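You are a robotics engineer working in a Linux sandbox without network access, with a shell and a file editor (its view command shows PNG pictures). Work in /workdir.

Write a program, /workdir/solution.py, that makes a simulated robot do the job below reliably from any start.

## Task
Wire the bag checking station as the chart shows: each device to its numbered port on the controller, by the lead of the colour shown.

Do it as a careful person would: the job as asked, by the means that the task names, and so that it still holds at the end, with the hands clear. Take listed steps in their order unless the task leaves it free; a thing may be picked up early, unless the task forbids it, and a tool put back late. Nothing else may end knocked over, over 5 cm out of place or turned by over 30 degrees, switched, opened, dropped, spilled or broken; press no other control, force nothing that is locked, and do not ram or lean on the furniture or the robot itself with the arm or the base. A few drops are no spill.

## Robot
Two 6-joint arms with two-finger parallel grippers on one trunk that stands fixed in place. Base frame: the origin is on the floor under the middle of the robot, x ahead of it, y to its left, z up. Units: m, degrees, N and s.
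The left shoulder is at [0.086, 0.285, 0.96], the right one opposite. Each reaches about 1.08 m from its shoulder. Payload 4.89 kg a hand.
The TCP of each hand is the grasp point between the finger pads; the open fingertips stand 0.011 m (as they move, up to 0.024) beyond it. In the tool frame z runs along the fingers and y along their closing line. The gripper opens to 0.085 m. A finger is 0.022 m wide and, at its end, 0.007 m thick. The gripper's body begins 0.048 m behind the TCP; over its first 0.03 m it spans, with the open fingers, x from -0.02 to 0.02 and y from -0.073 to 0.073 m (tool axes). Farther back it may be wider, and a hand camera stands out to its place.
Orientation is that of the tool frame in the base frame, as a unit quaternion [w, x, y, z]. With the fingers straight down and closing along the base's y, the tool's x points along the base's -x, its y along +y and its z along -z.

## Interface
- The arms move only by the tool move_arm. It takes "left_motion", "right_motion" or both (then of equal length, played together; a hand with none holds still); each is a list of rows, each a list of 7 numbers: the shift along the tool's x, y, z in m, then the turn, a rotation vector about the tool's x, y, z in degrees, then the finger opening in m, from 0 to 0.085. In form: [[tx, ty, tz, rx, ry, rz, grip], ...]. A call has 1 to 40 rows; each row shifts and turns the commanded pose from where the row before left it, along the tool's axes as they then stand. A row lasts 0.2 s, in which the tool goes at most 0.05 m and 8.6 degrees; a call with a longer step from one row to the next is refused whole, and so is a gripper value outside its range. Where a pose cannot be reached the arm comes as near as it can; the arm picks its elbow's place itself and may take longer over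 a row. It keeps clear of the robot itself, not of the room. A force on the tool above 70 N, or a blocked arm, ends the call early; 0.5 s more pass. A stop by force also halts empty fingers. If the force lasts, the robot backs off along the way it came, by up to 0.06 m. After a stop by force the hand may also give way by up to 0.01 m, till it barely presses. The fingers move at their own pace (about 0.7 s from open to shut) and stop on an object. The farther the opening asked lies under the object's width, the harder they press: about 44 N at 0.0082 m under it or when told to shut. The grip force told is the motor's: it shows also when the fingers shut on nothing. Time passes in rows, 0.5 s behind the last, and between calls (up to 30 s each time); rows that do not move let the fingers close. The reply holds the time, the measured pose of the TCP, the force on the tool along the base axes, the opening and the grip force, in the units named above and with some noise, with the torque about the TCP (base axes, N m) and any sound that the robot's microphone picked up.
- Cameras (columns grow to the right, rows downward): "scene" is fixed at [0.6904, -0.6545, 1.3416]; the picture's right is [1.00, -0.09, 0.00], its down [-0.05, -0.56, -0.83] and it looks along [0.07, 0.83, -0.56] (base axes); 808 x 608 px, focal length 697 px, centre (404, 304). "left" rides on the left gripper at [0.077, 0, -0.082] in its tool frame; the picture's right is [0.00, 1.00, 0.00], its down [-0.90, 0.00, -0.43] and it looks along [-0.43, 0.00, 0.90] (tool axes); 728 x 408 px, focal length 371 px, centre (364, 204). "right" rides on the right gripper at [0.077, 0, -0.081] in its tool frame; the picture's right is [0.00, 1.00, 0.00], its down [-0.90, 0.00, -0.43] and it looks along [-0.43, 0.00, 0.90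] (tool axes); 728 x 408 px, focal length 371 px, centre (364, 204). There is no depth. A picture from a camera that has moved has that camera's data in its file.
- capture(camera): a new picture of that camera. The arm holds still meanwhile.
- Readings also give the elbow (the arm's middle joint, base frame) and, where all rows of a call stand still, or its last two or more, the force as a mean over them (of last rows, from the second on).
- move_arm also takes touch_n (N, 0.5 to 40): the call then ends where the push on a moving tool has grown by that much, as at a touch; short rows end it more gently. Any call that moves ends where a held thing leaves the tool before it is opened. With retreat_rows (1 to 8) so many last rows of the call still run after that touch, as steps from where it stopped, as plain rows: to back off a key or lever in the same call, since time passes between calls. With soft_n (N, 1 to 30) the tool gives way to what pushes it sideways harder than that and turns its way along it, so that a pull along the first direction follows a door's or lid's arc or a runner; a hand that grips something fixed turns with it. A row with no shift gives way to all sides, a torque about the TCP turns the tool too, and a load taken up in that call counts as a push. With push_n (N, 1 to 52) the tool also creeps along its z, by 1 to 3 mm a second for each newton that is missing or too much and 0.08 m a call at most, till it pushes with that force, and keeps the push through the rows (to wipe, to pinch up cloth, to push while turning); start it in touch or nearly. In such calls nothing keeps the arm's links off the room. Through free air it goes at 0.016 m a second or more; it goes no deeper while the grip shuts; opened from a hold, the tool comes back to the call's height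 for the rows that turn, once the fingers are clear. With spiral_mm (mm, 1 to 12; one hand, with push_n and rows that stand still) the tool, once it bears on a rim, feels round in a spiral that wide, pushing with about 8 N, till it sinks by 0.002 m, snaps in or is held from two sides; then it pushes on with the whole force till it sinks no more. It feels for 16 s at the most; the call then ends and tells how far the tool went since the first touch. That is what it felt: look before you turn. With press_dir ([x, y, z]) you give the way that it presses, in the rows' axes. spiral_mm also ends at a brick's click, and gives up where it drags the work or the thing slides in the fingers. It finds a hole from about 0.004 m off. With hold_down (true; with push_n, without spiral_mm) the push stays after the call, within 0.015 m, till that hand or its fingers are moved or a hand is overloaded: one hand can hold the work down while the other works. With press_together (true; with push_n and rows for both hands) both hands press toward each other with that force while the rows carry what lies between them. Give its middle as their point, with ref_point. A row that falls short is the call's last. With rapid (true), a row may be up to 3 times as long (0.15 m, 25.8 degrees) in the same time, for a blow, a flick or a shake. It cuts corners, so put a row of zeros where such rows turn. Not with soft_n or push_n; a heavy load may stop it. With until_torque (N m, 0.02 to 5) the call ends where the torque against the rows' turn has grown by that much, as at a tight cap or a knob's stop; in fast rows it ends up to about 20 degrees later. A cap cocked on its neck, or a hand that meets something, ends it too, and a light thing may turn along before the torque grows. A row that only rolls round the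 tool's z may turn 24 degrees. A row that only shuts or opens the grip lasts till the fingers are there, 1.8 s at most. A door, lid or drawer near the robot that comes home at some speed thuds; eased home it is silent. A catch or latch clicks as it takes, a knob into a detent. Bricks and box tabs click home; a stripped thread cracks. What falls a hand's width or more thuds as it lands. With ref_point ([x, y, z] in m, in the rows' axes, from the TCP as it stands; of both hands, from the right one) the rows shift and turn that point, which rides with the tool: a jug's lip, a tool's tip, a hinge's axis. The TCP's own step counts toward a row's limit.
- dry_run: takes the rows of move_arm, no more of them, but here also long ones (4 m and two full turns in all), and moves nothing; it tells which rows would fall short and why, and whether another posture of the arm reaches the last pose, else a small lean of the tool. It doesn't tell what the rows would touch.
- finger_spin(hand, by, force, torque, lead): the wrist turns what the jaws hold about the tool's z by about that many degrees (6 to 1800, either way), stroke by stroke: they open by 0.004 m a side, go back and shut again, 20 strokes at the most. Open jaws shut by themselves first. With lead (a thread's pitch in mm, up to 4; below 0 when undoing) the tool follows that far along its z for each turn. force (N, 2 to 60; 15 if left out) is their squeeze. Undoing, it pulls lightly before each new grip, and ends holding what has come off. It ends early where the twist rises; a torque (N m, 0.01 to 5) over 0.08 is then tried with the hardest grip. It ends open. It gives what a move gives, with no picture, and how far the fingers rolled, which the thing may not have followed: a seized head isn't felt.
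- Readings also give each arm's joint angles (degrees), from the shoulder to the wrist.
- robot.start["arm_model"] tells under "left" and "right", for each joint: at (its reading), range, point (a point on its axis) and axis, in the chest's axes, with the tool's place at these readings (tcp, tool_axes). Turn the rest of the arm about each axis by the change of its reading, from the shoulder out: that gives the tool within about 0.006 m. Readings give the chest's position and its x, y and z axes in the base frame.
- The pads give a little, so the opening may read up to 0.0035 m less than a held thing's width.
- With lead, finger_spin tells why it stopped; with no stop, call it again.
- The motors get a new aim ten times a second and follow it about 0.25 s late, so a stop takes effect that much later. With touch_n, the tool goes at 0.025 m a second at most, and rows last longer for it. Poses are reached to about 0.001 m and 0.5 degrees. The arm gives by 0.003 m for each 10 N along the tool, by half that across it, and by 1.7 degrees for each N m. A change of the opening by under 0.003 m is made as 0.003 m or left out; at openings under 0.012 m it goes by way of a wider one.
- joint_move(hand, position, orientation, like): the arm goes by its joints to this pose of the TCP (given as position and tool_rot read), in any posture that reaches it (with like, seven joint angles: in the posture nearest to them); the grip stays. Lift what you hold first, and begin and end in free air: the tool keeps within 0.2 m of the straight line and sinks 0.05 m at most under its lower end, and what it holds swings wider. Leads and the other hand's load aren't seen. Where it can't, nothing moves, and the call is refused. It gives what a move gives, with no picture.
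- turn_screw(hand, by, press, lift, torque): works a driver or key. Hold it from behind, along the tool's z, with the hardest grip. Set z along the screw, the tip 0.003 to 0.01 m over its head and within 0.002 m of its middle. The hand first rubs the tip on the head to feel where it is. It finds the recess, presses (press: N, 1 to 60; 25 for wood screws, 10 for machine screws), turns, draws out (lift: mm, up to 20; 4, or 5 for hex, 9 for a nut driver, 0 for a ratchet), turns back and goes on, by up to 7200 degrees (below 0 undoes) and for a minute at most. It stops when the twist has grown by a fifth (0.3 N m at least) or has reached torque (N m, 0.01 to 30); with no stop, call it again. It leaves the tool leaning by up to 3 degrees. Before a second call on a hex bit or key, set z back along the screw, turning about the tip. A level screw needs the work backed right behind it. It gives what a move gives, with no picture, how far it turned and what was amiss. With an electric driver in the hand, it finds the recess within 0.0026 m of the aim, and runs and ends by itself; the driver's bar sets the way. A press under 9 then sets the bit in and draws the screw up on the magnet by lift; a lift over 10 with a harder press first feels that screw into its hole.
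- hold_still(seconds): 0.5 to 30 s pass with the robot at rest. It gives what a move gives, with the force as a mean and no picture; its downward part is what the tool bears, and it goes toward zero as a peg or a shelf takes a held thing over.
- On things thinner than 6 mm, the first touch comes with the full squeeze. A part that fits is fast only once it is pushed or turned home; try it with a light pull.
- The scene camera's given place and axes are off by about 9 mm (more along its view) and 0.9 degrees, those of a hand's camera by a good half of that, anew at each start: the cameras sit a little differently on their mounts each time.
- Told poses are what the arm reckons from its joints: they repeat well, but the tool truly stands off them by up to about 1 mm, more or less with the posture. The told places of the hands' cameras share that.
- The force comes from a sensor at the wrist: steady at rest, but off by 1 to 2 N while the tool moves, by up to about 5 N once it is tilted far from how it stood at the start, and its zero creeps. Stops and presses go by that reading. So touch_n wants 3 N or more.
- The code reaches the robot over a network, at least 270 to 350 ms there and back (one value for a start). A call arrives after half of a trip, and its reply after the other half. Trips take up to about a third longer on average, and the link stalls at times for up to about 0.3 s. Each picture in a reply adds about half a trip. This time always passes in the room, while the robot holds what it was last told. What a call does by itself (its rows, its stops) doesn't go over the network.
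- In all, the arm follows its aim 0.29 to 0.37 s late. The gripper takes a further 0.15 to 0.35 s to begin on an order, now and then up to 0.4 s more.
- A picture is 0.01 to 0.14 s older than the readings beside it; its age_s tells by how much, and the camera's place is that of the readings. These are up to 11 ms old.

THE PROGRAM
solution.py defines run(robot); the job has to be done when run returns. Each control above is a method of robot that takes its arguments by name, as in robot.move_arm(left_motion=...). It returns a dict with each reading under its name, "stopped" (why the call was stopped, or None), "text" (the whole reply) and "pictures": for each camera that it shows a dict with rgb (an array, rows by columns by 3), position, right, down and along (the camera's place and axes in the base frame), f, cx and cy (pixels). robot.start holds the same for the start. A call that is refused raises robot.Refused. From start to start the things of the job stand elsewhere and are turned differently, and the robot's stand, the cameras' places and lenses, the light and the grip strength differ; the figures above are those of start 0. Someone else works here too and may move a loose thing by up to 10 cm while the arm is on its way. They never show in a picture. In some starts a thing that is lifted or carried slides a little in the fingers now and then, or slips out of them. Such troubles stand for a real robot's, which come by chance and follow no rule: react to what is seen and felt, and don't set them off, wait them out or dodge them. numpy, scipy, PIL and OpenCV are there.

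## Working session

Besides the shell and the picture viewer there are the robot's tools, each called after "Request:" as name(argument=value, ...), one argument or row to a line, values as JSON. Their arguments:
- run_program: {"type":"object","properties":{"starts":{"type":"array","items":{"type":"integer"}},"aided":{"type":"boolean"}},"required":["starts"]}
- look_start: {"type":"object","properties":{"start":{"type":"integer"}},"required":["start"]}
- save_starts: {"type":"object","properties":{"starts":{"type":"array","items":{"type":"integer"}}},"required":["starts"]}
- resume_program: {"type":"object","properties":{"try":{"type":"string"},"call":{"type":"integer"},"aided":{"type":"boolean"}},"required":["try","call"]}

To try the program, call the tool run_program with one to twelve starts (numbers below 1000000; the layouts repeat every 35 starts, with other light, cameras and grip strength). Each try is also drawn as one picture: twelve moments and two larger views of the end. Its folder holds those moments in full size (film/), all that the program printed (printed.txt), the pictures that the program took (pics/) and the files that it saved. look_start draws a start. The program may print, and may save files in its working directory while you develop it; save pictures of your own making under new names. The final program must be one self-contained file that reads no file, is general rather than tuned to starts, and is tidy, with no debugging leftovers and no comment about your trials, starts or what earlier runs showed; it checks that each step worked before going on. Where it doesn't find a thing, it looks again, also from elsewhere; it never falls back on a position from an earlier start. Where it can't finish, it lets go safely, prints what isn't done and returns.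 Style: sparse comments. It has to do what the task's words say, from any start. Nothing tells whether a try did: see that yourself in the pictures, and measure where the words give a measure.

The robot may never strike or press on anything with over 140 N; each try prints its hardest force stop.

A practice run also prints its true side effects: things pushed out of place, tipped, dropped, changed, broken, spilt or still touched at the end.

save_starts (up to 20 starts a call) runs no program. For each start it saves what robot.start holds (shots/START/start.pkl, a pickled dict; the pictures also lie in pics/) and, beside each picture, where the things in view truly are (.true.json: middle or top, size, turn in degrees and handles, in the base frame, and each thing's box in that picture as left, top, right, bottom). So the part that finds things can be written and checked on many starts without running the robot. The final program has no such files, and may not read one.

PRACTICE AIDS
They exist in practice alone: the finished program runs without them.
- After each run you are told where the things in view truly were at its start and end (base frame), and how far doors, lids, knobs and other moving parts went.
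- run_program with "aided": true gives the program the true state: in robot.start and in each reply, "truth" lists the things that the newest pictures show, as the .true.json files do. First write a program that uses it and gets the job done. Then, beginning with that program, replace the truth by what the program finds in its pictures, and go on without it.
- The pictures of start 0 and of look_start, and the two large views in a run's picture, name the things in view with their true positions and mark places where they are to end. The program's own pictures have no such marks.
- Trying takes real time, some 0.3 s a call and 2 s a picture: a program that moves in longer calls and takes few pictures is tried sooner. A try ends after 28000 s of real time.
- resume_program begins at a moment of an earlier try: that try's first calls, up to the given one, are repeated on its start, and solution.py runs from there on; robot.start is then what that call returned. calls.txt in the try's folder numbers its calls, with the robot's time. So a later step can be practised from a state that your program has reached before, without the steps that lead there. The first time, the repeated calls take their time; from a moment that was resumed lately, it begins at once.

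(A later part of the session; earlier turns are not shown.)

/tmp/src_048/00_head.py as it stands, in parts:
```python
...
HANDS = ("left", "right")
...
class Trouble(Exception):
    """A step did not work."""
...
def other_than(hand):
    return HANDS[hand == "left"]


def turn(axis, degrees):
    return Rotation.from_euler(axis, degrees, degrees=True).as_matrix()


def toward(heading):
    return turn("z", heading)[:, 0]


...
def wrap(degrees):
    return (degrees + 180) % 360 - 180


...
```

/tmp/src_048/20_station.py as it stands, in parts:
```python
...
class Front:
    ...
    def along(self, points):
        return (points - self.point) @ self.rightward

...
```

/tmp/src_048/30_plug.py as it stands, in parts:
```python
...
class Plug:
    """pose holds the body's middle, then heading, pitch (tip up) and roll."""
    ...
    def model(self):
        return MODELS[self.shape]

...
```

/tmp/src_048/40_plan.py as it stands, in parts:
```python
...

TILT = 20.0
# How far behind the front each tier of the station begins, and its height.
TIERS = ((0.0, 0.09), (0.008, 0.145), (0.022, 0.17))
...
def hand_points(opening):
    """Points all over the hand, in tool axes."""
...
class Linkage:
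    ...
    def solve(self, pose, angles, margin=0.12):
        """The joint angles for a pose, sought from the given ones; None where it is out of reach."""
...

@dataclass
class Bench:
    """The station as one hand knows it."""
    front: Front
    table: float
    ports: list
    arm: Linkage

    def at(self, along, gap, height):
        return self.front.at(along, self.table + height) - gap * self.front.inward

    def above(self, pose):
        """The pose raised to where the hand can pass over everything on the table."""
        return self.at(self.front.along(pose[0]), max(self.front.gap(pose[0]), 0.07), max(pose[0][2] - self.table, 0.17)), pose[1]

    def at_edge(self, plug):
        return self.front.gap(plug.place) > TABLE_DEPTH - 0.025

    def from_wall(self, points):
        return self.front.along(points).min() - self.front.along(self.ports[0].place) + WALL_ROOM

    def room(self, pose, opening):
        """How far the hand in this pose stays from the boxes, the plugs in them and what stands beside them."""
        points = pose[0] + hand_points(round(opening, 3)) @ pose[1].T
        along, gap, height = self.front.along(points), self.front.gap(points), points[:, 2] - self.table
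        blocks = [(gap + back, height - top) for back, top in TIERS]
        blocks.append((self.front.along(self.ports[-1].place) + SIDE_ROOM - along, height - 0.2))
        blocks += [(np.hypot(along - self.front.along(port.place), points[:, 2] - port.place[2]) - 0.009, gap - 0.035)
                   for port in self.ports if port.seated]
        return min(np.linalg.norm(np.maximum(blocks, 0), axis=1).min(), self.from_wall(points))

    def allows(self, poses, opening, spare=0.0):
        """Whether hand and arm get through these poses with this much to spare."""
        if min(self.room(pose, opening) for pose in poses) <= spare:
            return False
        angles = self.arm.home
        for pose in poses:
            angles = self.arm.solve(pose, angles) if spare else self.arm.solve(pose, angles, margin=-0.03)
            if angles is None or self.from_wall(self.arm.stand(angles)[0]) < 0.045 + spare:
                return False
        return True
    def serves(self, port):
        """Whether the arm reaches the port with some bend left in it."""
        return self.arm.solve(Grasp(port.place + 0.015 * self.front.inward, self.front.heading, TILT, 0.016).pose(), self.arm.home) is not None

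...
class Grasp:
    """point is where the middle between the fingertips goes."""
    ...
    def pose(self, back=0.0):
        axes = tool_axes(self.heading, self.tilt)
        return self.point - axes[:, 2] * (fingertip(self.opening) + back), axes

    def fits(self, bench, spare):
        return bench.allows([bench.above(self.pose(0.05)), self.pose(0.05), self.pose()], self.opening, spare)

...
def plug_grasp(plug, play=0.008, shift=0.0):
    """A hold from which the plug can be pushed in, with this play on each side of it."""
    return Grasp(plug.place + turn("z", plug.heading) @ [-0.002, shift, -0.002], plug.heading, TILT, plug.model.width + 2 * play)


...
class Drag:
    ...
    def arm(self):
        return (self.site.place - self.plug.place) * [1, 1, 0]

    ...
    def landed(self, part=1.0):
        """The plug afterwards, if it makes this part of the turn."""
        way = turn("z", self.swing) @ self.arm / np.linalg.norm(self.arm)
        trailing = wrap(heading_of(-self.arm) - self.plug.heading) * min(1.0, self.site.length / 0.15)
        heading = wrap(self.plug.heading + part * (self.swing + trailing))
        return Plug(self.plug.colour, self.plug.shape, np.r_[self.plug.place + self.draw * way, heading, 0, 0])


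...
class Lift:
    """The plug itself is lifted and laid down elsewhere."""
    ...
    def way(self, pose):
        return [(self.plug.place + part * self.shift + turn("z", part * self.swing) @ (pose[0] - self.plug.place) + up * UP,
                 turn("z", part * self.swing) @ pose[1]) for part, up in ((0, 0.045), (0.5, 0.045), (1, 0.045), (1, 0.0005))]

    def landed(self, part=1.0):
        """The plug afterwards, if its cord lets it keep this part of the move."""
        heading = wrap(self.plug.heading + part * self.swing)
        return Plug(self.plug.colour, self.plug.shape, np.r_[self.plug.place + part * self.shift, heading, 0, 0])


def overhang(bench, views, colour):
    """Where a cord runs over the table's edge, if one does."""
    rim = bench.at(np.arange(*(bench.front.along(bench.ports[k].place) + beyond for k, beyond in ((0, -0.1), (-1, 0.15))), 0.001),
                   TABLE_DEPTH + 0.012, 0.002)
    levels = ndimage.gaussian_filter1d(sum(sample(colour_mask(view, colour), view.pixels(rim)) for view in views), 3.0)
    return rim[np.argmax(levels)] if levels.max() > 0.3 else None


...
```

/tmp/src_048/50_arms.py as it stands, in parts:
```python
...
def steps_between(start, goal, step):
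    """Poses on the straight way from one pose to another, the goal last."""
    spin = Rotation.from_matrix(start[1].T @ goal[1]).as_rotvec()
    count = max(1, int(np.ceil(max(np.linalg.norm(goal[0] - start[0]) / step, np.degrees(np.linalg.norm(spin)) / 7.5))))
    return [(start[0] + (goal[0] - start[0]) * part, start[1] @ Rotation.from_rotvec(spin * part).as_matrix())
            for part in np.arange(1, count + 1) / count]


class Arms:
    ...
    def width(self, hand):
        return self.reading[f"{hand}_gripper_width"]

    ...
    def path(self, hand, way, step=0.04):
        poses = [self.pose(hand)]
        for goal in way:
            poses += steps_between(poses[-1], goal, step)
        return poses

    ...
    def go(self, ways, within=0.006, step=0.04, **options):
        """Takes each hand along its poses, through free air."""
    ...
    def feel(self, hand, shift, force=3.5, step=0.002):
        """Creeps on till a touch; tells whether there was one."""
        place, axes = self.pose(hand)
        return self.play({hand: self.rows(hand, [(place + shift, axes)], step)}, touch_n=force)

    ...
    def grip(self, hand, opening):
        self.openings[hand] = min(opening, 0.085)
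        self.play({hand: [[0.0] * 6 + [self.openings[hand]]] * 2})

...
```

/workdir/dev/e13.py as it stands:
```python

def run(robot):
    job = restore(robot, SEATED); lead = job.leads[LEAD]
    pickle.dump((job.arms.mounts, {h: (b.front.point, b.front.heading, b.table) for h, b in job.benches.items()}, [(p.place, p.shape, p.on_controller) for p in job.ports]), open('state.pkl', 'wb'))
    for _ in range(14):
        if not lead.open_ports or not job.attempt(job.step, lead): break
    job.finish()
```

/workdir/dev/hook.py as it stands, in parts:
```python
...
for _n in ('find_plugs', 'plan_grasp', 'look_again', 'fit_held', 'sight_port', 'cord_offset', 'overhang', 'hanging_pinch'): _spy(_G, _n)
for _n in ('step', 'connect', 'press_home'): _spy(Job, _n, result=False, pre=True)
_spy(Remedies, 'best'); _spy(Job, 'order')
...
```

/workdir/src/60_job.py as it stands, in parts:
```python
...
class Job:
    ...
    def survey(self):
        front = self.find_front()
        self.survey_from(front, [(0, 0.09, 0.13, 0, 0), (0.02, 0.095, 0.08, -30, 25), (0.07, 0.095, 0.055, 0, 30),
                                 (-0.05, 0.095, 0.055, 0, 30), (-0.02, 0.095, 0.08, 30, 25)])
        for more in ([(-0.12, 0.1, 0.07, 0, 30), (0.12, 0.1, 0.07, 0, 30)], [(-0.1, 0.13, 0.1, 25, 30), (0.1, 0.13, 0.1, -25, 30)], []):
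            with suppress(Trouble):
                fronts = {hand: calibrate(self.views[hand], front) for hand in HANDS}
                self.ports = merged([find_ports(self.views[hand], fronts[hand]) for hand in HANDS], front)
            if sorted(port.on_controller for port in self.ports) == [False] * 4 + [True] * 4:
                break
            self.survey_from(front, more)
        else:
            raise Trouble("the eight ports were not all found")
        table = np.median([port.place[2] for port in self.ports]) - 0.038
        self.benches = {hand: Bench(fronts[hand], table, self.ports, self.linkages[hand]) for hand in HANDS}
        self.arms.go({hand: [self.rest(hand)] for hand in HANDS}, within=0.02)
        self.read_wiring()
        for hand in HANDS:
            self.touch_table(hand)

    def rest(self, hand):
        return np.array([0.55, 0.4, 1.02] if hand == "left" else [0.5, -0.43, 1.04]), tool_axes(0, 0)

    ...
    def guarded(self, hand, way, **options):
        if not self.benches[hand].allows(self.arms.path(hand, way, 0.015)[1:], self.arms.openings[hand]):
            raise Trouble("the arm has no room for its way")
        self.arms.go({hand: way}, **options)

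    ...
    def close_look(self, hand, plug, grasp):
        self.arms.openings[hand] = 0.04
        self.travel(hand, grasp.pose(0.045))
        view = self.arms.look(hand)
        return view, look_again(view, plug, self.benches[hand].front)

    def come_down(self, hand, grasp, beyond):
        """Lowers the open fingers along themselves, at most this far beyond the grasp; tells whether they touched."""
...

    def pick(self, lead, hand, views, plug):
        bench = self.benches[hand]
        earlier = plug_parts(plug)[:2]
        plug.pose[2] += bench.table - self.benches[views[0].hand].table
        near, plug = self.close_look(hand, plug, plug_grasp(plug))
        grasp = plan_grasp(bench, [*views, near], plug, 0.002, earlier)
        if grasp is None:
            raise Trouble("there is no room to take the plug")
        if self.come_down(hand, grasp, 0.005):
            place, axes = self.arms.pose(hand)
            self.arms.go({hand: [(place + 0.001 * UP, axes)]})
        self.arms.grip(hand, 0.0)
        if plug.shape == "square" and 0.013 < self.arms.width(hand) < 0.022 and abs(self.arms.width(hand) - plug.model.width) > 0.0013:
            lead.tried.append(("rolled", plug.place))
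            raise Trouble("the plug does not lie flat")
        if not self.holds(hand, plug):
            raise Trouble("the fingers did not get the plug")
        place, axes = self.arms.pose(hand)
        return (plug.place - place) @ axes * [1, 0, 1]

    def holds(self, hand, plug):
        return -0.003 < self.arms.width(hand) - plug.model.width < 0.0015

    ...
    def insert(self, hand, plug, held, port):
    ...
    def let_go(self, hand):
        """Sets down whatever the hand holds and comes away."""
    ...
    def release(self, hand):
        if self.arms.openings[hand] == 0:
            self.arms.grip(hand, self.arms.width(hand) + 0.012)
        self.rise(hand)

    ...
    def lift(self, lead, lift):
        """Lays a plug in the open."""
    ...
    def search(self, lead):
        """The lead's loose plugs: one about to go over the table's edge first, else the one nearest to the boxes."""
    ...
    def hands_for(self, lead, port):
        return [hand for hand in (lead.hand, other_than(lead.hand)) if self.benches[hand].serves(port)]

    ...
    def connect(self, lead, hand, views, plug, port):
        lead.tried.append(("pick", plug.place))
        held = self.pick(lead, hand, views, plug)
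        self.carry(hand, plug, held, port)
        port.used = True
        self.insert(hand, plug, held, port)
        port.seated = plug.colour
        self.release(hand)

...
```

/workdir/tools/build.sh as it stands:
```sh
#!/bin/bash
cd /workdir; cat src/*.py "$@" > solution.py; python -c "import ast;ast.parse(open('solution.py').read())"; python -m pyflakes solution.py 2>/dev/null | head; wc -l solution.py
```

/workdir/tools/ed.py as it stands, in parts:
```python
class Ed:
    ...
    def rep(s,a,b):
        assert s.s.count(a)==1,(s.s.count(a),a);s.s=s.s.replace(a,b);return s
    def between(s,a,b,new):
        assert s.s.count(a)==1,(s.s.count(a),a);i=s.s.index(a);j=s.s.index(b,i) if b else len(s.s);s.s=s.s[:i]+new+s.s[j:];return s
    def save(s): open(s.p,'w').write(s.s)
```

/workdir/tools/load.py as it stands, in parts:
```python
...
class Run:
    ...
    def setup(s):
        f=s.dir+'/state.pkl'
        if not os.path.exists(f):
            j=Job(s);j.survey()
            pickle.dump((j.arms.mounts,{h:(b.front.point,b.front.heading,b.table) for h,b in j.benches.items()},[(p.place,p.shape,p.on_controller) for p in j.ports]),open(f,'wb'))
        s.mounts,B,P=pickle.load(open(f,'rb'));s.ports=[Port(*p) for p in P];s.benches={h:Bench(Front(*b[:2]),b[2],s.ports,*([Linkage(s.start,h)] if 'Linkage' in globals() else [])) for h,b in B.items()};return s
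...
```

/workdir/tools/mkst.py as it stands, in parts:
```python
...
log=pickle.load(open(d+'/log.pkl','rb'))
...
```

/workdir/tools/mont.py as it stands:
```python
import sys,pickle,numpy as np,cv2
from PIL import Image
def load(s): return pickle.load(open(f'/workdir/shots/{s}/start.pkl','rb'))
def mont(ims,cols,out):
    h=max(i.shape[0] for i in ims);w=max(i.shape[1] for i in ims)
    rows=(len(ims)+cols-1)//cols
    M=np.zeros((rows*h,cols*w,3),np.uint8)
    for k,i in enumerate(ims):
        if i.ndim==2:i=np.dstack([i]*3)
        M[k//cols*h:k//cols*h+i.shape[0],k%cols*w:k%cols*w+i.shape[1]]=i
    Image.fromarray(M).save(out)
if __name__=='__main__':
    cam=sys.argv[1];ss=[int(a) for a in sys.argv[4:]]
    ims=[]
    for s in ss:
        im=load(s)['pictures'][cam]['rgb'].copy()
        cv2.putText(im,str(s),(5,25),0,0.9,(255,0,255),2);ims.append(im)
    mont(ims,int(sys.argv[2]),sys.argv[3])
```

```bash
cd /workdir && for r in 041_start201 042_start201 043_start201 044_start201 045_start201; do echo "== $r"; grep -n "leans\|def tip_over" runs/$r/solution.py | cut -c1-170; grep "grip .* 0.0000\|tip_over\|!!\|best" runs/$r/trace.txt | cut -c1-110 | tail -22 | awk '{printf "%s | ", $0} END{print ""}' | sed 's/  */ /g; s/-> None //g; s/grip //g; s/0.0000 //g' | cut -c1-900; done; grep -A16 "def tip_over" runs/045_start201/solution.py runs/044_start201/solution.py -h
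```

```text
== 041_start201
 49 best -> L(G(0.810,0.126 h103 t15 w0.025 c28) swing-2 draw0 -> g(0.6911,0.1199,0.7469 h101 p0 r0 f0.00)) | 54 right (0.0159, 27.8) | 69 right (0.0159, 28.0) | 89 right (0.0141, 27.9) | 114 !! fit_held the plug does not sit well in the fingers | 131 right (0.0159, 28.0) | 155 right (0.0141, 28.1) | 177 left (0.0135, 28.0) | 197 left (0.0141, 27.7) | 217 left (0.0141, 27.7) | 231 best -> L(G(0.709,0.230 h100 t15 w0.025 c62) swing18 draw0 -> b(0.7565,0.2165,0.7468 h-62 p0 r0 f0.00)) | 236 left (0.0159, 28.3) | 251 left (0.0159, 27.8) | 266 best -> L(G(0.664,0.208 h-81 t0 w0.025 c14) swing-4 draw0 -> b(0.6640,0.1627,0.7469 h-84 p0 r0 f0.00)) | 271 left (0.0159, 28.2) | 286 left (0.0159, 27.8) | 
== 042_start201
1340:        self.leans = cycle((0, 45, -45))
1513:    def tip_over(self, hand, plug):
1516:        lean = Rotation.from_rotvec(next(self.leans) * toward(plug.heading), degrees=True).as_matrix()
 12 right (0.0141, 27.9) | 14 !! pick the plug lay on its side | 21 best -> L(G(0.669,0.070 h-72 t0 w0.025 c28) swing-30 draw0 -> g(0.7461,0.0922,0.7469 h78 p0 r0 f0.00)) | 26 right (0.0141, 27.7) | 41 right (0.0141, 27.9) | 41 !! pick the arm has no room for its way | 55 right (0.0141, 27.9) | 57 !! pick the plug lay on its side | 
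== 043_start201
1340:        self.leans = cycle((0, 45, -45))
1513:    def tip_over(self, hand, plug):
1516:        lean = Rotation.from_rotvec(next(self.leans) * toward(plug.heading), degrees=True).as_matrix()
1842:    job.leans = cycle((-60,))
 12 right (0.0141, 27.9) | 16 !! pick the plug lay on its side | 29 right (0.0141, 28.0) | 33 !! pick the plug lay on its side | 40 best -> L(G(0.694,0.065 h-82 t0 w0.025 c14) swing-21 draw0 -> g(0.7536,0.0804,0.7468 h77 p0 r0 f0.00)) | 45 right (0.0192, 27.3) | 45 !! lift the fingers did not get the plug | 53 best -> L(G(0.692,0.068 h96 t15 w0.025 c27) swing-14 draw0 -> g(0.7375,0.0920,0.7468 h82 p0 r0 f0.00)) | 58 right (0.0141, 27.6) | 
== 044_start201
 12 right (0.0141, 27.9) | 13 !! connect the plug is on its side | 29 right (0.0141, 27.5) | 30 !! connect the plug is on its side | 45 right (0.0141, 28.3) | 46 !! connect the plug is on its side | 56 best -> L(G(0.785,0.042 h63 t0 w0.025 c10) swing3 draw0 -> g(0.8002,0.0570,0.7500 h65 p0 r0 f0.00)) | 61 right (0.0207, 28.2) | 61 !! lift the fingers did not get the plug | 
== 045_start201
 12 right (0.0141, 27.4) | 28 right (0.0213, 28.3) | 28 !! pick the fingers did not get the plug | 42 right (0.0213, 27.7) | 42 !! pick the fingers did not get the plug | 50 best -> L(G(0.755,0.060 h72 t0 w0.025 c12) swing2 draw0 -> g(0.7703,0.0750,0.7469 h73 p0 r0 f0.00)) | 55 right (0.0213, 27.9) | 55 !! lift the fingers did not get the plug | 
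```

```bash
cd /workdir && cp -r src /tmp/src_054 && cat tools/res.sh && grep -n -A12 "def fingertip\|def finger_parts" src/*.py | head -40; for s in 052_start294 054_start306 054_start329 054_start296; do echo -n "$s: "; grep -B1 "lie flat" runs/$s/trace.txt | grep grip | awk '{printf "%s:%s ", $1, $7}'; echo; done; head -5 runs/054_start306/calls.txt; sed -n '95,125p' runs/054_start306/calls.txt | cut -c1-100
```

```text
#!/bin/bash
# res.sh RUN seated lead
cd /workdir; python tools/mkst.py $1; echo "SEATED='$2'; LEAD=$3" >> dev/st.py; tools/build.sh dev/st.py dev/e13.py dev/hook.py
src/10_view.py:58:def fingertip(opening):
src/10_view.py-59-    """How far the fingertips stand beyond the TCP."""
src/10_view.py-60-    return np.sqrt(0.0575 ** 2 - (opening / 2 - 0.0055) ** 2) - 0.0329
src/10_view.py-61-
src/10_view.py-62-
src/10_view.py-63-def box_corners(xs, ys, zs):
src/10_view.py-64-    return np.array([[x, y, z] for x in xs for y in ys for z in zs])
src/10_view.py-65-
src/10_view.py-66-
src/10_view.py:67:def finger_parts(opening, margin=0.0):
src/10_view.py-68-    """Convex pieces of both fingers and their links, in tool axes."""
src/10_view.py-69-    tip, half, m = fingertip(opening), opening / 2, margin
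src/10_view.py-70-
src/10_view.py-71-    def cut(x, inner, outer, z):
src/10_view.py-72-        return box_corners((-x - m, x + m), (inner - m, outer + m), (z,))
src/10_view.py-73-
src/10_view.py-74-    knuckle = cut(0.014, half, half + 0.031, tip - 0.047)
src/10_view.py-75-    root = cut(0.011, half, half + 0.015, tip - 0.034)
src/10_view.py-76-    pieces = [np.vstack([cut(0.011, half, half + 0.007, tip + m), root]),
src/10_view.py-77-              np.vstack([root, knuckle]),
src/10_view.py-78-              np.vstack([cut(0.0195, half, half + 0.014, tip - 0.039), cut(0.0195, 0.007, 0.02, -0.075)]),
src/10_view.py-79-              np.vstack([knuckle, cut(0.014, 0.045, 0.068, -0.068 - 0.2 * opening)])]
052_start294: 247:(0.02, 298:(0.014, 341:(0.014, 379:(0.014, 450:(0.0144, 480:(0.014, 510:(0.014, 540:(0.0144, 570:(0.014, 617:(0.0192, 
054_start306: 89:(0.014, 187:(0.014, 404:(0.014, 432:(0.014, 460:(0.014, 488:(0.014, 516:(0.014, 564:(0.0195, 
054_start329: 350:(0.014, 389:(0.0207, 418:(0.014, 447:(0.014, 
054_start296: 287:(0.0208, 
1 2.4 s move_arm
2 2.8 s capture
3 3.4 s capture
4 5.3 s move_arm
5 5.7 s capture
95 198.2 s capture
96 200.9 s move_arm
97 201.3 s capture
98 206.7 s move_arm
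99 207.1 s capture
100 209.3 s move_arm
101 212.2 s move_arm
102 214.2 s move_arm
103 219.0 s move_arm
104 221.0 s move_arm
105 223.1 s move_arm
106 226.2 s move_arm
107 226.6 s capture
108 228.9 s move_arm
109 229.3 s capture
110 231.8 s move_arm
111 232.3 s capture
112 237.7 s move_arm
113 238.1 s capture
114 240.3 s move_arm
115 243.2 s move_arm
116 245.2 s move_arm
117 250.0 s move_arm
118 251.7 s move_arm
119 253.8 s move_arm
120 256.9 s move_arm
121 257.4 s capture
122 259.7 s move_arm
123 260.1 s capture
124 262.6 s move_arm
125 263.0 s capture
```

```bash
cd /workdir && python - <<'EOF'
import sys; sys.path.insert(0,'tools')
from ed import Ed
e=Ed('src/40_plan.py')
e.rep('''def overhang(bench, views, colour):
''','''@dataclass
class Handover:
    """One hand holds a plug up by its tip; as the hands lean apart, the other gets it a quarter turn round."""
    giver: str
    lift: Lift

    @property
    def raised(self):
        plug = self.lift.landed()
        plug.pose[2] += LIFT
        return plug

    def leaning(self, hand, pose):
        plug = self.raised
        lean = Rotation.from_rotvec((45 if hand == "right" else -45) * toward(plug.heading), degrees=True).as_matrix()
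        return plug.place + lean @ (pose[0] - plug.place), lean @ pose[1]

    def offer(self, pose):
        way = self.lift.way(pose)[:-1]
        return [*way, self.leaning(self.giver, way[-1])]

    def reach(self):
        return [self.leaning(other_than(self.giver), plug_grasp(self.raised).pose(back)) for back in (0.12, 0.025, -0.002)]


def tip_pinch(plug, about):
    return Grasp(plug.place + turn("z", plug.heading) @ [0.027, 0, -0.003], wrap(plug.heading + about), 0.0, 0.022)


def plan_handover(benches, givers, lead, plug):
    """A handover that both arms have room for, about midway between the lead's ports."""
    for giver, about, aside, gap in product(givers, (0, 180), (0.0, 0.05, -0.05), (0.13, 0.17)):
        bench, pinch = benches[giver], tip_pinch(plug, about)
        spot = bench.at(np.mean([bench.front.along(port.place) for port in lead.ports]) + aside, gap, 0.025)
        handover = Handover(giver, Lift(plug, spot - plug.place, wrap(bench.front.heading - plug.heading), [pinch]))
        if (pinch.fits(bench, 0.004) and bench.allows([pinch.pose(), *handover.offer(pinch.pose())], pinch.opening, 0.004)
                and benches[other_than(giver)].allows(handover.reach(), 0.032, 0.004)):
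            return handover
    raise Trouble("there is no room to turn the plug over")


def overhang(bench, views, colour):
''')
e.rep('''                 turn("z", part * self.swing) @ pose[1]) for part, up in ((0, 0.045), (0.5, 0.045), (1, 0.045), (1, 0.0005))]
''','''                 turn("z", part * self.swing) @ pose[1]) for part, up in ((0, LIFT), (0.5, LIFT), (1, LIFT), (1, 0.0005))]
''')
e.rep('''TILT = 20.0
''','''TILT, LIFT = 20.0, 0.045
''')
e.save()
EOF
cat > tools/t_over.py <<'EOF'
exec(open('/workdir/tools/load.py').read())
import re
from types import SimpleNamespace as NS
for run in ('052_start294','054_start306','054_start329','054_start296','054_start301','054_start303','054_start298'):
    R=Run(run).setup();L=open(R.dir+'/trace.txt').read().split('\n');out=[]
    for i,l in enumerate(L):
        m=re.search(r'CONNECT (green|blue) (\w+) \w\(([-\d.]+),([-\d.]+),([-\d.]+) h(-?\d+)',l)
        if not m: continue
        plug=Plug(m[1],'square',np.array([*map(float,m.groups()[2:]),0,0]))
        lead=NS(ports=[R.ports[k] for k in ((5,6) if m[1]=='green' else (1,2))])
        res=''
        for g in HANDS:
            try:
                h=plan_handover(R.benches,[g],lead,plug);res+=g[0]+('*' if abs(wrap(h.lift.pinches[0].heading-plug.heading))>90 else '')
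                a=h.offer(h.lift.pinches[0].pose())[-1];A=a[0]+hand_points(.008)@a[1].T
                ds=[cKDTree(A).query(b[0]+hand_points(o)@b[1].T)[0].min() for b,o in [*((p,.032) for p in steps_between(h.reach()[0],h.reach()[2],.01)),(h.reach()[2],.016)]]
                d=min(ds)
            except Trouble: pass
        out.append(f"{m[1][0]}{plug.heading:.0f}:{res}")
    print(run,' '.join(out),'clear',round(d,4),[R.benches['right'].serves(p) for p in R.ports].count(True),[R.benches['left'].serves(p) for p in R.ports].count(True))
EOF
python tools/t_over.py
```

```text
052_start294 b-111:l b-125:l g60:lr g29: g61:lr g38:lr g28:l g14:l g12:lr g18:lr g34:lr g65:lr g40:lr g7:lr clear 0.0073 2 7
054_start306 g74:l g105:lr g88:lr b-63:l b-79:l g99:lr g107:lr g111:lr g117:lr g92:lr g109:lr g111:lr clear 0.0073 4 7
054_start329 b-86:l b-97:l g32:lr g71:l g58: g62: g81:l g111:lr clear 0.0073 2 7
054_start296 b-54:l b-66:l g118:lr g24: g-158:lr* g-155:lr* clear 0.0073 4 7
054_start301 g79:lr g49:lr b-88:l b-81:l clear 0.0073 4 7
054_start303 b-92:l b-15: g89:lr g9: clear 0.0073 3 7
054_start298 b-76:l b-69:l g41: g83:lr clear 0.0073 4 7
```

```bash
cd /workdir && cat > /tmp/d.py <<'EOF'
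exec(open('/workdir/tools/load.py').read())
from types import SimpleNamespace as NS
R=Run('054_start306').setup();B=R.benches
for pl in ((.70,.2,-80),(.7,.15,-80),(.75,.25,-60)):
  plug=Plug('blue','square',np.array([*pl[:2],.747,pl[2],0,0]))
  for about in (0,180):
    pinch=tip_pinch(plug,about);b=B['right'];print(pl,about,'fits',pinch.fits(b,.004),b.allows([pinch.pose()],.02,.004),end=' ')
    for y,gap in product((.25,.2,.15),(.13,.17,.21)):
        spot=b.at(b.front.along(np.array([.88,y,0])),gap,.025)
        h=Handover('right',Lift(plug,spot-plug.place,wrap(b.front.heading-plug.heading),[pinch]))
        o=h.offer(pinch.pose())
        print(f'{y}/{gap}:',''.join('+' if b.allows([p],.02,.004) else '-' for p in o),int(B['left'].allows(h.reach(),.032,.004)),end=' ')
    print()
for y in (0,.1,.15,.2,.25,.3):
    print(y,[ (x, None if (a:=B['right'].arm.solve(Grasp(np.array([x,y,.745]),0,0,.02).pose(),B['right'].arm.home)) is None else round(np.degrees(a[2]))) for x in (.62,.66,.7,.74,.78,.82)])
EOF
python /tmp/d.py
```

```text
(0.7, 0.2, -80) 0 fits True True 0.25/0.13: +--+ 0 0.25/0.17: ++-+ 0 0.25/0.21: ++-+ 1 0.2/0.13: ++-+ 1 0.2/0.17: ++-+ 1 0.2/0.21: ++++ 1 0.15/0.13: ++-+ 1 0.15/0.17: ++++ 1 0.15/0.21: ++++ 1 
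(0.7, 0.2, -80) 180 fits True True 0.25/0.13: +--- 0 0.25/0.17: ++-- 0 0.25/0.21: ++-- 1 0.2/0.13: ++-- 1 0.2/0.17: ++-- 1 0.2/0.21: ++-- 1 0.15/0.13: ++-- 1 0.15/0.17: ++-- 1 0.15/0.21: ++-- 1 
(0.7, 0.15, -80) 0 fits True True 0.25/0.13: ++-+ 0 0.25/0.17: ++-+ 0 0.25/0.21: ++-+ 1 0.2/0.13: ++-+ 1 0.2/0.17: ++-+ 1 0.2/0.21: ++++ 1 0.15/0.13: ++-+ 1 0.15/0.17: ++++ 1 0.15/0.21: ++++ 1 
(0.7, 0.15, -80) 180 fits True True 0.25/0.13: ++-- 0 0.25/0.17: ++-- 0 0.25/0.21: ++-- 1 0.2/0.13: ++-- 1 0.2/0.17: ++-- 1 0.2/0.21: ++-- 1 0.15/0.13: ++-- 1 0.15/0.17: ++-- 1 0.15/0.21: ++-- 1 
(0.75, 0.25, -60) 0 fits False False 0.25/0.13: ---+ 0 0.25/0.17: ---+ 0 0.25/0.21: ---+ 1 0.2/0.13: ---+ 1 0.2/0.17: ---+ 1 0.2/0.21: --++ 1 0.15/0.13: ---+ 1 0.15/0.17: --++ 1 0.15/0.21: -+++ 1 
(0.75, 0.25, -60) 180 fits False False 0.25/0.13: ---- 0 0.25/0.17: ---- 0 0.25/0.21: ---- 1 0.2/0.13: ---- 1 0.2/0.17: ---- 1 0.2/0.21: ---- 1 0.15/0.13: ---- 1 0.15/0.17: ---- 1 0.15/0.21: -+-- 1 
0 [(0.62, 88), (0.66, 81), (0.7, 73), (0.74, 65), (0.78, 55), (0.82, 44)]
0.1 [(0.62, 74), (0.66, 66), (0.7, 58), (0.74, 48), (0.78, 35), (0.82, 13)]
0.15 [(0.62, 65), (0.66, 57), (0.7, 48), (0.74, 35), (0.78, 15), (0.82, None)]
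0.2 [(0.62, 55), (0.66, 46), (0.7, 34), (0.74, 13), (0.78, None), (0.82, None)]
0.25 [(0.62, 41), (0.66, 29), (0.7, None), (0.74, None), (0.78, None), (0.82, None)]
0.3 [(0.62, 22), (0.66, None), (0.7, None), (0.74, None), (0.78, None), (0.82, None)]
```

```bash
cd /workdir && python - <<'EOF'
import sys; sys.path.insert(0,'tools')
from ed import Ed
e=Ed('src/40_plan.py')
e.rep('''        way = self.lift.way(pose)[:-1]
        return [*way, self.leaning(self.giver, way[-1])]
''','''        way = self.lift.way(pose)
        return [*way[:2], self.leaning(self.giver, way[2])]
''')
e.save()
e=Ed('src/60_job.py')
e.rep('''    def pick(self, lead, hand, views, plug):
''','''    def pick(self, hand, views, plug):
        """Shuts the fingers on the plug; gives it as it was last seen."""
''')
e.between('''        if plug.shape == "square" and 0.013 <''','''    def holds(''','''        return plug

    def hand_over(self, lead, plug, port):
        """Gets a plug that lies on its side into a hand by its other two faces; gives that hand and the plug."""
        handover = plan_handover(self.benches, map(other_than, self.hands_for(lead, port)), lead, plug)
        giver, taker = handover.giver, other_than(handover.giver)
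        _, plug = self.close_look(giver, plug, replace(handover.lift.pinches[0], point=plug.place))
        handover = plan_handover(self.benches, [giver], lead, plug)
        self.come_down(giver, handover.lift.pinches[0], 0.0)
        self.arms.grip(giver, 0.0)
        if not 0.005 < self.arms.width(giver) < 0.016:
            raise Trouble("the fingers did not get the plug's tip")
        self.guarded(giver, handover.offer(self.arms.pose(giver)), within=0.002, touch_n=5.5)
        *approach, hold = handover.reach()
        self.arms.openings[taker] = plug_grasp(plug).opening
        self.guarded(taker, approach, within=0.002)
        if self.arms.feel(taker, hold[0] - self.arms.pose(taker)[0], step=0.003):
            raise Trouble("the fingers came down on something")
        self.arms.grip(taker, 0.0)
        if self.arms.width(taker) < 0.012:
            raise Trouble("the other hand did not get the plug")
        self.release(giver)
        self.arms.go({giver: [self.rest(giver)]}, within=0.02)
        return taker, handover.raised

    def rolled(self, hand, plug):
        """Whether the fingers have a square plug by the wrong faces or by its edges."""
        return plug.shape == "square" and 0.013 < self.arms.width(hand) < 0.022 and abs(self.arms.width(hand) - plug.model.width) > 0.0013

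''')
e.rep('''        held = self.pick(lead, hand, views, plug)
''','''        plug = self.pick(hand, views, plug)
        if self.rolled(hand, plug):
            lead.tried.append(("rolled", plug.place))
            self.release(hand)
            hand, plug = self.hand_over(lead, plug, port)
        if self.rolled(hand, plug) or not self.holds(hand, plug):
            raise Trouble("the fingers did not get the plug by its sides")
        place, axes = self.arms.pose(hand)
        held = (plug.place - place) @ axes * [1, 0, 1]
''')
e.rep('''            for hand in HANDS:
                with suppress(Trouble):
                    self.let_go(hand)
            if isinstance''','''            for hand in sorted(HANDS, key=self.arms.openings.get, reverse=True):
                with suppress(Trouble):
                    self.let_go(hand)
            if isinstance''')
e.save()
e=Ed('dev/hook.py')
e.rep("('step', 'connect', 'press_home')","('step', 'connect', 'press_home', 'hand_over')")
e.save()
EOF
python tools/t_over.py; cat dev/e13.py; python - <<'EOF'
import pickle
L=pickle.load(open('/workdir/runs/054_start306/log.pkl','rb'))
print([(i,L[i][2].get('t')) for i in (77,78,79,83,84,85,86,89,90,91)])
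EOF
grep -n "STEP green" runs/054_start306/trace.txt | head -4
```

```text
052_start294 b-111:l b-125:lr g60:lr g29: g61:lr g38:lr g28:l g14:l g12:lr g18:lr g34:lr g65:lr g40:lr g7:lr clear 0.0073 2 7
054_start306 g74:l g105:lr g88:lr b-63:l b-79:lr g99:lr g107:lr g111:lr g117:lr g92:lr g109:lr g111:lr clear 0.0073 4 7
054_start329 b-86:l b-97:l g32:lr g71:l g58: g62: g81:l g111:lr clear 0.0073 2 7
054_start296 b-54:l b-66:lr g118:lr g24: g-158:lr* g-155:lr* clear 0.0073 4 7
054_start301 g79:lr g49:lr b-88:lr b-81:lr clear 0.0073 4 7
054_start303 b-92:l b-15: g89:lr g9: clear 0.0073 3 7
054_start298 b-76:lr b-69:lr g41: g83:lr clear 0.0073 4 7

def run(robot):
    job = restore(robot, SEATED); lead = job.leads[LEAD]
    pickle.dump((job.arms.mounts, {h: (b.front.point, b.front.heading, b.table) for h, b in job.benches.items()}, [(p.place, p.shape, p.on_controller) for p in job.ports]), open('state.pkl', 'wb'))
    for _ in range(14):
        if not lead.open_ports or not job.attempt(job.step, lead): break
    job.finish()
[(77, 164.6), (78, 166.6), (79, None), (83, None), (84, 177.8), (85, None), (86, 180.5), (89, 187.1), (90, 189.0), (91, 191.2)]
11: 43 STEP green
21: 57 STEP green
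37: 77 STEP green
48: 91 STEP green
```

```bash
cd /workdir && grep -n " 164.6 s" runs/054_start306/calls.txt; tools/res.sh 054_start306 6 3; cat tools/mkst.py | head -30; grep -n "STEP green" runs/052_start294/trace.txt runs/054_start329/trace.txt runs/054_start296/trace.txt | awk -F: '{print $1,$3}' | awk '{printf "%s:%s ", substr($1,15,3), $2}'
```

```text
77:77 164.6 s move_arm
1983 solution.py
import pickle,numpy as np,sys
d='/workdir/runs/'+sys.argv[1]
M,B,P=pickle.load(open(d+'/state.pkl','rb'))
l=lambda x: x.tolist() if isinstance(x,(np.ndarray,np.generic)) else x
s=({h:l(m) for h,m in M.items()},{h:[l(x) for x in b] for h,b in B.items()},[[l(x) for x in p] for p in P])
log=pickle.load(open(d+'/log.pkl','rb'))
open('/workdir/dev/st.py','w').write('\nSTATE='+repr(s)+'\nARM='+repr({k:log[0][2][k] for k in ('arm_model','chest position','chest axes')})+'''
_L=Linkage.__init__
Linkage.__init__=lambda s,st,h:_L(s,ARM,h)
def restore(robot, seated=''):
    job = Job(robot); A = job.arms
    M, B, P = STATE
    A.mounts.update({h: np.array(m) for h, m in M.items()}); job.ports += [Port(np.array(p[0]), *p[1:]) for p in P]
    job.benches = {h: Bench(Front(np.array(b[0]), b[1]), b[2], job.ports, job.linkages[h]) for h, b in B.items()}
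    p = job.ports
    job.leads = [Lead('blue', 1, [p[2], p[1]], 'left'), Lead('yellow', 2, [p[3], p[7]], 'right'), Lead('red', 3, [p[4], p[0]], 'left'), Lead('green', 4, [p[5], p[6]], 'right')]
    for lead in job.leads:
        for port in lead.ports:
            if str(p.index(port)) in seated: port.seated = lead.colour; port.used = True
    for h in HANDS: A.openings[h] = 0.0 if A.reading[h + '_gripper_force'] > 10 else min(0.085, A.width(h))
    return job
''')
294:179 294:194 294:208 294:222 294:236 294:249 294:258 294:272 294:286 294:315 294:330 294:343 294:352 294:366 294:381 294:396 294:412 294:437 294:452 294:467 294:482 294:497 294:512 294:527 294:542 294:557 294:590 294:604 294:619 294:634 329:260 329:275 329:289 329:303 329:323 329:337 329:352 329:362 329:376 329:391 329:406 329:420 329:435 329:469 329:483 329:497 296:222 296:237 296:257 296:275 296:289 296:304 
```

Request:
resume_program(
  try="054_start306",
  call=77,
)

```text
start 306: the program ran to its end; ended at 263 s after 39 calls; force stops 0; side effects: none; picture: runs/055_start306/film.png
truly, at the start (base frame, m): blue lead middle [0.665, 0.343, 0.743]; blue plug middle [0.665, 0.206, 0.747], turned -170.0 degrees; blue plug middle [0.713, 0.214, 0.747], turned -170.0 degrees; yellow lead middle [0.712, -0.125, 0.743]; yellow plug middle [0.662, 0.032, 0.747], turned 9.0 degrees; yellow plug middle [0.709, 0.04, 0.747], turned 9.0 degrees; red lead middle [0.774, 0.39, 0.743]; red plug middle [0.764, 0.225, 0.747], turned -175.0 degrees; red plug middle [0.812, 0.229, 0.747], turned -175.0 degrees; green lead middle [0.818, -0.014, 0.743]; green plug middle [0.764, 0.112, 0.747], turned 13.0 degrees; green plug middle [0.811, 0.123, 0.747], turned 13.0 degrees
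truly, at the end (base frame, m): blue plug middle [0.665, 0.206, 0.747], turned -170.0 degrees; yellow lead middle [0.699, -0.128, 0.743]; yellow plug middle [0.662, 0.032, 0.747], turned 9.0 degrees; yellow plug middle [0.708, 0.037, 0.747], turned 0.0 degrees; red plug middle [0.812, 0.229, 0.747], turned -175.0 degrees; green lead middle [0.747, -0.034, 0.772]; green plug middle [0.871, -0.095, 0.778], turned -90.0 degrees; green plug middle [0.872, 0.035, 0.779], turned 90.0 degrees; cracked wheel middle [0.771, -0.64, 0.824], turned -90.0 degrees
Not done: the blue lead is not home in the controller's port 1
Not done: the blue lead is not home in its device
Not done: the yellow lead is not home in the controller's port 2
Not done: the yellow lead is not home in its device
Not done: the red lead is not home in the controller's port 3
Not done: the red lead is not home in its device
Not done: the green lead is not home in the controller's port 4
Not done: the green lead is not home in its device
```

```bash
cd /workdir && cut -c1-150 runs/055_start306/trace.txt; ls runs/055_start306/film
```

```text
  0 STEP green
  6   find_plugs  -> g(0.6755,0.0753,0.7471 h104 p3 r2 f0.80) 
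  6   plan_grasp  -> G(0.676,0.073 h104 t20 w0.032 c0) 
  6 CONNECT green right g(0.6755,0.0753,0.7471 h104 p3 r2 f0.80) P(0.0343,0.7772)
  8   look_again  -> g(0.6746,0.0760,0.7469 h104 p5 r-4 f0.90) 
  8   plan_grasp  -> G(0.675,0.074 h104 t20 w0.032 c0) 
 10   feel  -> True [0.6769 0.0671 0.766 ] F[-0.1, -0.5, 2.8]
 10   come_down  -> True 
 12   grip right 0.0000 -> None (0.014, 43.8)
 13   grip right 0.0260 -> None (0.0255, 0.0)
 14 HAND_OVER green g(0.6746,0.0760,0.7469 h104 p5 r-4 f0.90) P(0.0343,0.7772)
 17   look_again  -> g(0.6753,0.0736,0.7469 h105 p4 r-5 f0.93) 
 19   feel  -> False [0.669  0.0997 0.7677] F[0.4, 0.1, 0.8]
 19   come_down  -> False 
 20   grip left 0.0000 -> None (0.008, 44.1)
 24   feel  -> False [ 0.7444 -0.0424  0.8237] F[2.4, -1.1, 3.6]
 25   grip right 0.0000 -> None (0.016, 43.6)
 26   grip left 0.0200 -> None (0.0195, 0.0)
 30   fit_held  -> g(0.8449,0.0347,0.7763 h0 p-0 r0 f0.95) 
 30   sight_port  -> [0.8858, 0.0362, 0.7785] 
 32   feel  -> False [0.851  0.035  0.7967] F[0.7, -0.1, -1.0]
 33   play 36 [0.8531 0.0352 0.7964] [-3.4, -0.2, -2.7] None 
 34   play 36 [0.858  0.0353 0.7966] [-12.0, -2.1, -1.8] None 
 35   play 36 [0.8613 0.0353 0.7961] [-6.9, -1.0, -2.8] snap 
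 36   grip right 0.0280 -> None (0.0275, 0.0)
 39 END t 262.3 cpu 1.4
00_0s.png
01_16s.png
02_36s.png
03_48s.png
04_66s.png
05_85s.png
06_109s.png
07_136s.png
08_172s.png
09_196s.png
10_235s.png
11_263s.png
```

View /workdir/runs/055_start306/film.png

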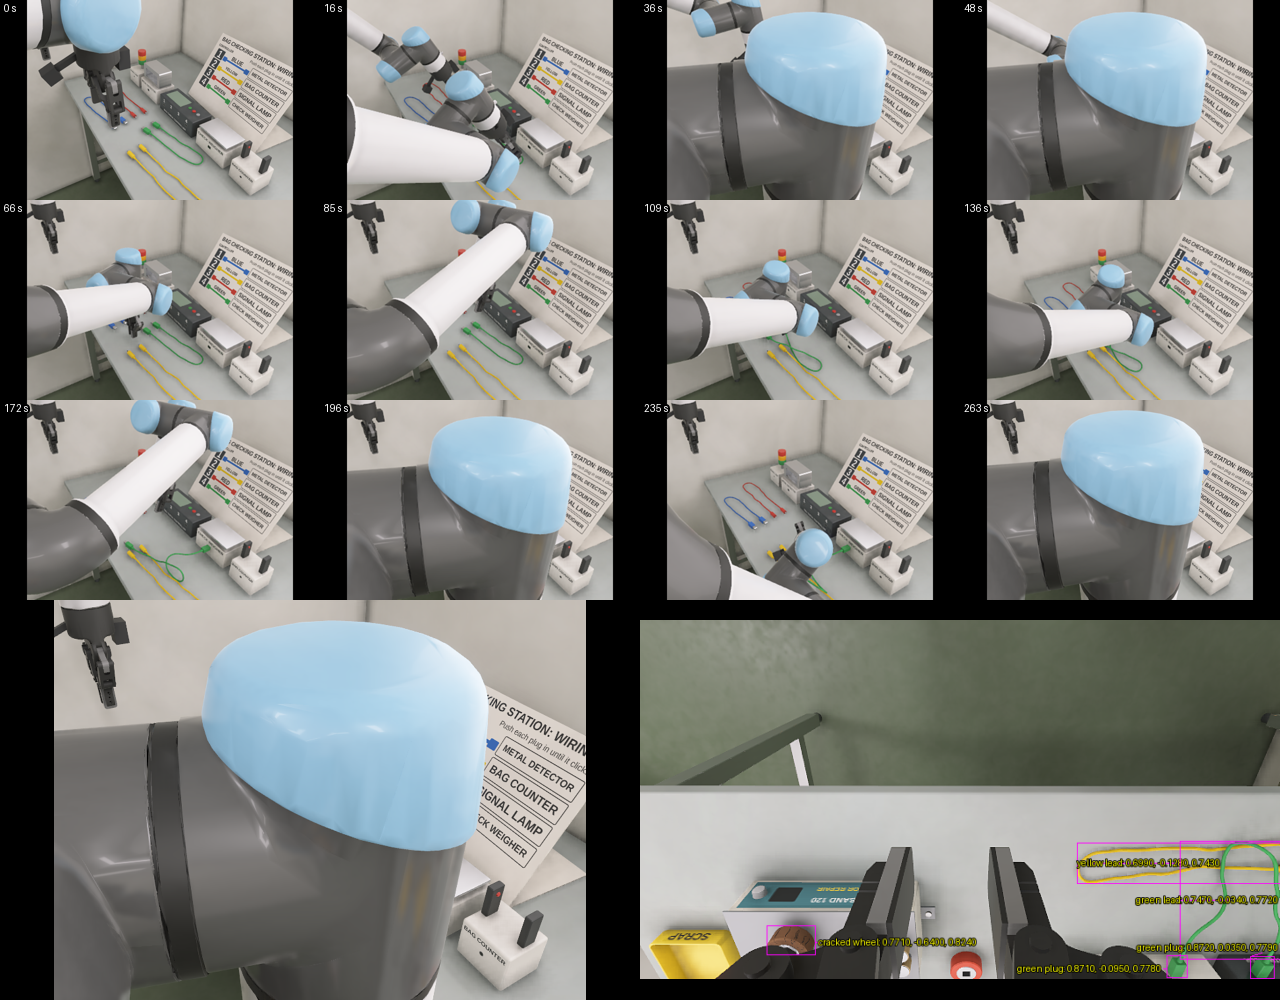

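```bash
cd /workdir && cat > /tmp/f.py <<'EOF'
import pickle,sys
L=pickle.load(open(f'/workdir/runs/{sys.argv[1]}/log.pkl','rb'))
for i in range(int(sys.argv[2]),int(sys.argv[3])):
    n,kw,r=L[i]
    if n=='move_arm': print(i,[k[0] for k in kw if 'motion' in k],kw.get('touch_n'),r['left_position'],r['left_wrist_force'],r['right_position'],r['right_wrist_force'],(r['stopped'] or '')[:50], 'short' if 'short' in r['text'] else '')
EOF
python /tmp/f.py 055_start306 19 30
cat > tools/at.py <<'EOF'
import pickle,sys
L=pickle.load(open(f'/workdir/runs/{sys.argv[1]}/log.pkl','rb'))
C=open(f'/workdir/runs/{sys.argv[1]}/calls.txt').read().split('\n')
for k in sys.argv[2:]: print(k,[c for c in C if f" {L[int(k)][2]['t']} s" in c])
EOF
python tools/at.py 052_start294 236 437; python tools/at.py 054_start329 337; python tools/at.py 054_start296 275; grep " order " runs/054_start329/trace.txt runs/054_start296/trace.txt; grep -n "CONNECT\|snap" runs/054_start296/trace.txt | cut -c1-90 | tail -7; tools/res.sh 052_start294 0123467 3
```

```text
19 ['l'] 3.5 [0.669, 0.0997, 0.7677] [0.4, 0.1, 0.8] [0.4988, -0.4296, 1.0385] [-0.8, 0.4, 0.7]  
20 ['l'] None [0.6689, 0.0997, 0.7676] [0.3, -0.2, 0.9] [0.4988, -0.4296, 1.0385] [-1.0, 0.0, 0.5]  
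21 ['l'] 5.5 [0.7806, -0.0153, 0.8253] [1.3, -0.1, 0.3] [0.4988, -0.4296, 1.0385] [-0.7, 0.2, 0.5]  
22 ['r'] None [0.7807, -0.0153, 0.8253] [1.4, 0.2, 0.3] [0.7364, -0.0612, 0.8421] [2.5, -0.8, 3.8]  
23 ['r'] None [0.7807, -0.0154, 0.8253] [1.6, 0.3, 0.2] [0.7355, -0.0606, 0.8399] [2.8, -1.5, 3.9]  
24 ['r'] 3.5 [0.7807, -0.0154, 0.8253] [1.2, 0.0, 0.2] [0.7444, -0.0424, 0.8237] [2.4, -1.1, 3.6]  
25 ['r'] None [0.7807, -0.0158, 0.8249] [1.3, -1.1, -0.8] [0.7443, -0.0422, 0.8239] [2.4, 0.1, 4.9]  
26 ['l'] None [0.7799, -0.0155, 0.8255] [1.1, 0.1, 0.6] [0.7444, -0.0426, 0.8234] [2.5, -0.6, 3.4]  
27 ['l'] None [0.7797, 0.0202, 0.9095] [1.4, 0.0, 0.2] [0.7444, -0.0425, 0.8234] [2.4, -0.9, 3.4]  
28 ['l'] None [0.5523, 0.4008, 1.0201] [0.5, 0.0, 0.4] [0.7444, -0.0425, 0.8234] [2.6, -1.0, 3.8]  
29 ['r'] 9 [0.5526, 0.4009, 1.0202] [0.5, -0.3, 0.2] [0.8321, 0.0336, 0.7955] [1.5, 0.1, 0.6]  
236 ['236 537.0 s move_arm']
437 ['437 955.2 s move_arm']
337 ['337 765.5 s move_arm']
275 ['275 634.8 s move_arm']
runs/054_start329/trace.txt: 43   order  -> yellow red blue green 
runs/054_start296/trace.txt: 43   order  -> red blue yellow green 
139:220   play 36 [0.8597 0.1351 0.797 ] [-13.3, 2.3, 1.9] snap 
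155:243 CONNECT green right g(0.7451,-0.0450,0.7476 h118 p0 r-2 f0.93) P(0.0332,0.7746)
165:255   play 36 [0.8629 0.0346 0.7996] [-10.0, -1.1, -0.2] snap 
170:263 CONNECT green right g(0.8276,0.0370,0.7478 h24 p5 r-6 f0.66) P(-0.0947,0.7788)
183:281 CONNECT green left g(0.6592,0.0180,0.7516 h-158 p4 r17 f0.86) P(-0.0947,0.7788)
203:310 CONNECT green left g(0.6711,0.0383,0.7477 h-155 p1 r3 f0.94) P(-0.0947,0.7788)
214:324   play 36 [ 0.8627 -0.0951  0.7971] [-16.8, 0.7, 0.3] snap 
1983 solution.py
```

```bash
cd /workdir && python - <<'EOF'
import sys; sys.path.insert(0,'tools')
from ed import Ed
Ed('src/60_job.py').rep("within=0.002, touch_n=5.5)","within=0.002, touch_n=9)").save()
EOF
tools/res.sh 052_start294 0123467 3
```

```text
1983 solution.py
```

Request:
resume_program(
  try="052_start294",
  call=437,
)

```text
start 294: the program ran to its end; ended at 1104 s after 69 calls; force stops 0; side effects: none; picture: runs/056_start294/film.png
truly, at the start (base frame, m): blue lead middle [0.74, 0.445, 0.743]; blue plug middle [0.661, 0.334, 0.747], turned 155.0 degrees; blue plug middle [0.704, 0.313, 0.747], turned 155.0 degrees; yellow lead middle [0.772, -0.046, 0.743]; yellow plug middle [0.68, 0.094, 0.747], turned 28.0 degrees; yellow plug middle [0.712, 0.102, 0.747], turned 25.0 degrees; red lead middle [0.83, 0.463, 0.743]; red plug middle [0.763, 0.312, 0.747], turned 164.0 degrees; red plug middle [0.81, 0.299, 0.747], turned 164.0 degrees; green lead middle [0.826, -0.031, 0.744]; green plug middle [0.818, 0.105, 0.747], turned -2.0 degrees; green plug middle [0.861, 0.102, 0.747], turned -7.0 degrees
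truly, at the end (base frame, m): blue lead middle [0.784, 0.384, 0.76]; blue plug middle [0.872, 0.285, 0.778], turned -91.0 degrees; blue plug middle [0.872, 0.415, 0.778], turned -88.0 degrees; yellow lead middle [0.764, 0.034, 0.764]; yellow plug middle [0.87, 0.234, 0.778], turned -88.0 degrees; yellow plug middle [0.87, -0.134, 0.778], turned -92.0 degrees; red lead middle [0.785, 0.397, 0.764]; red plug middle [0.871, 0.185, 0.778], turned 90.0 degrees; red plug middle [0.871, 0.555, 0.778], turned -90.0 degrees; green lead middle [0.756, 0.067, 0.77]; green plug middle [0.872, 0.135, 0.778], turned 90.0 degrees; green plug middle [0.872, 0.005, 0.778], turned 89.0 degrees; cracked wheel middle [0.771, -0.54, 0.824], turned -90.0 degrees
green lead: there is no room to turn the plug over
Not done: the blue lead is not home in the controller's port 1
Not done: the blue lead is not home in its device
Not done: the yellow lead is not home in the controller's port 2
Not done: the yellow lead is not home in its device
Not done: the red lead is not home in the controller's port 3
Not done: the red lead is not home in its device
Not done: the green lead is not home in the controller's port 4
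Not done: the green lead is not home in its device
```

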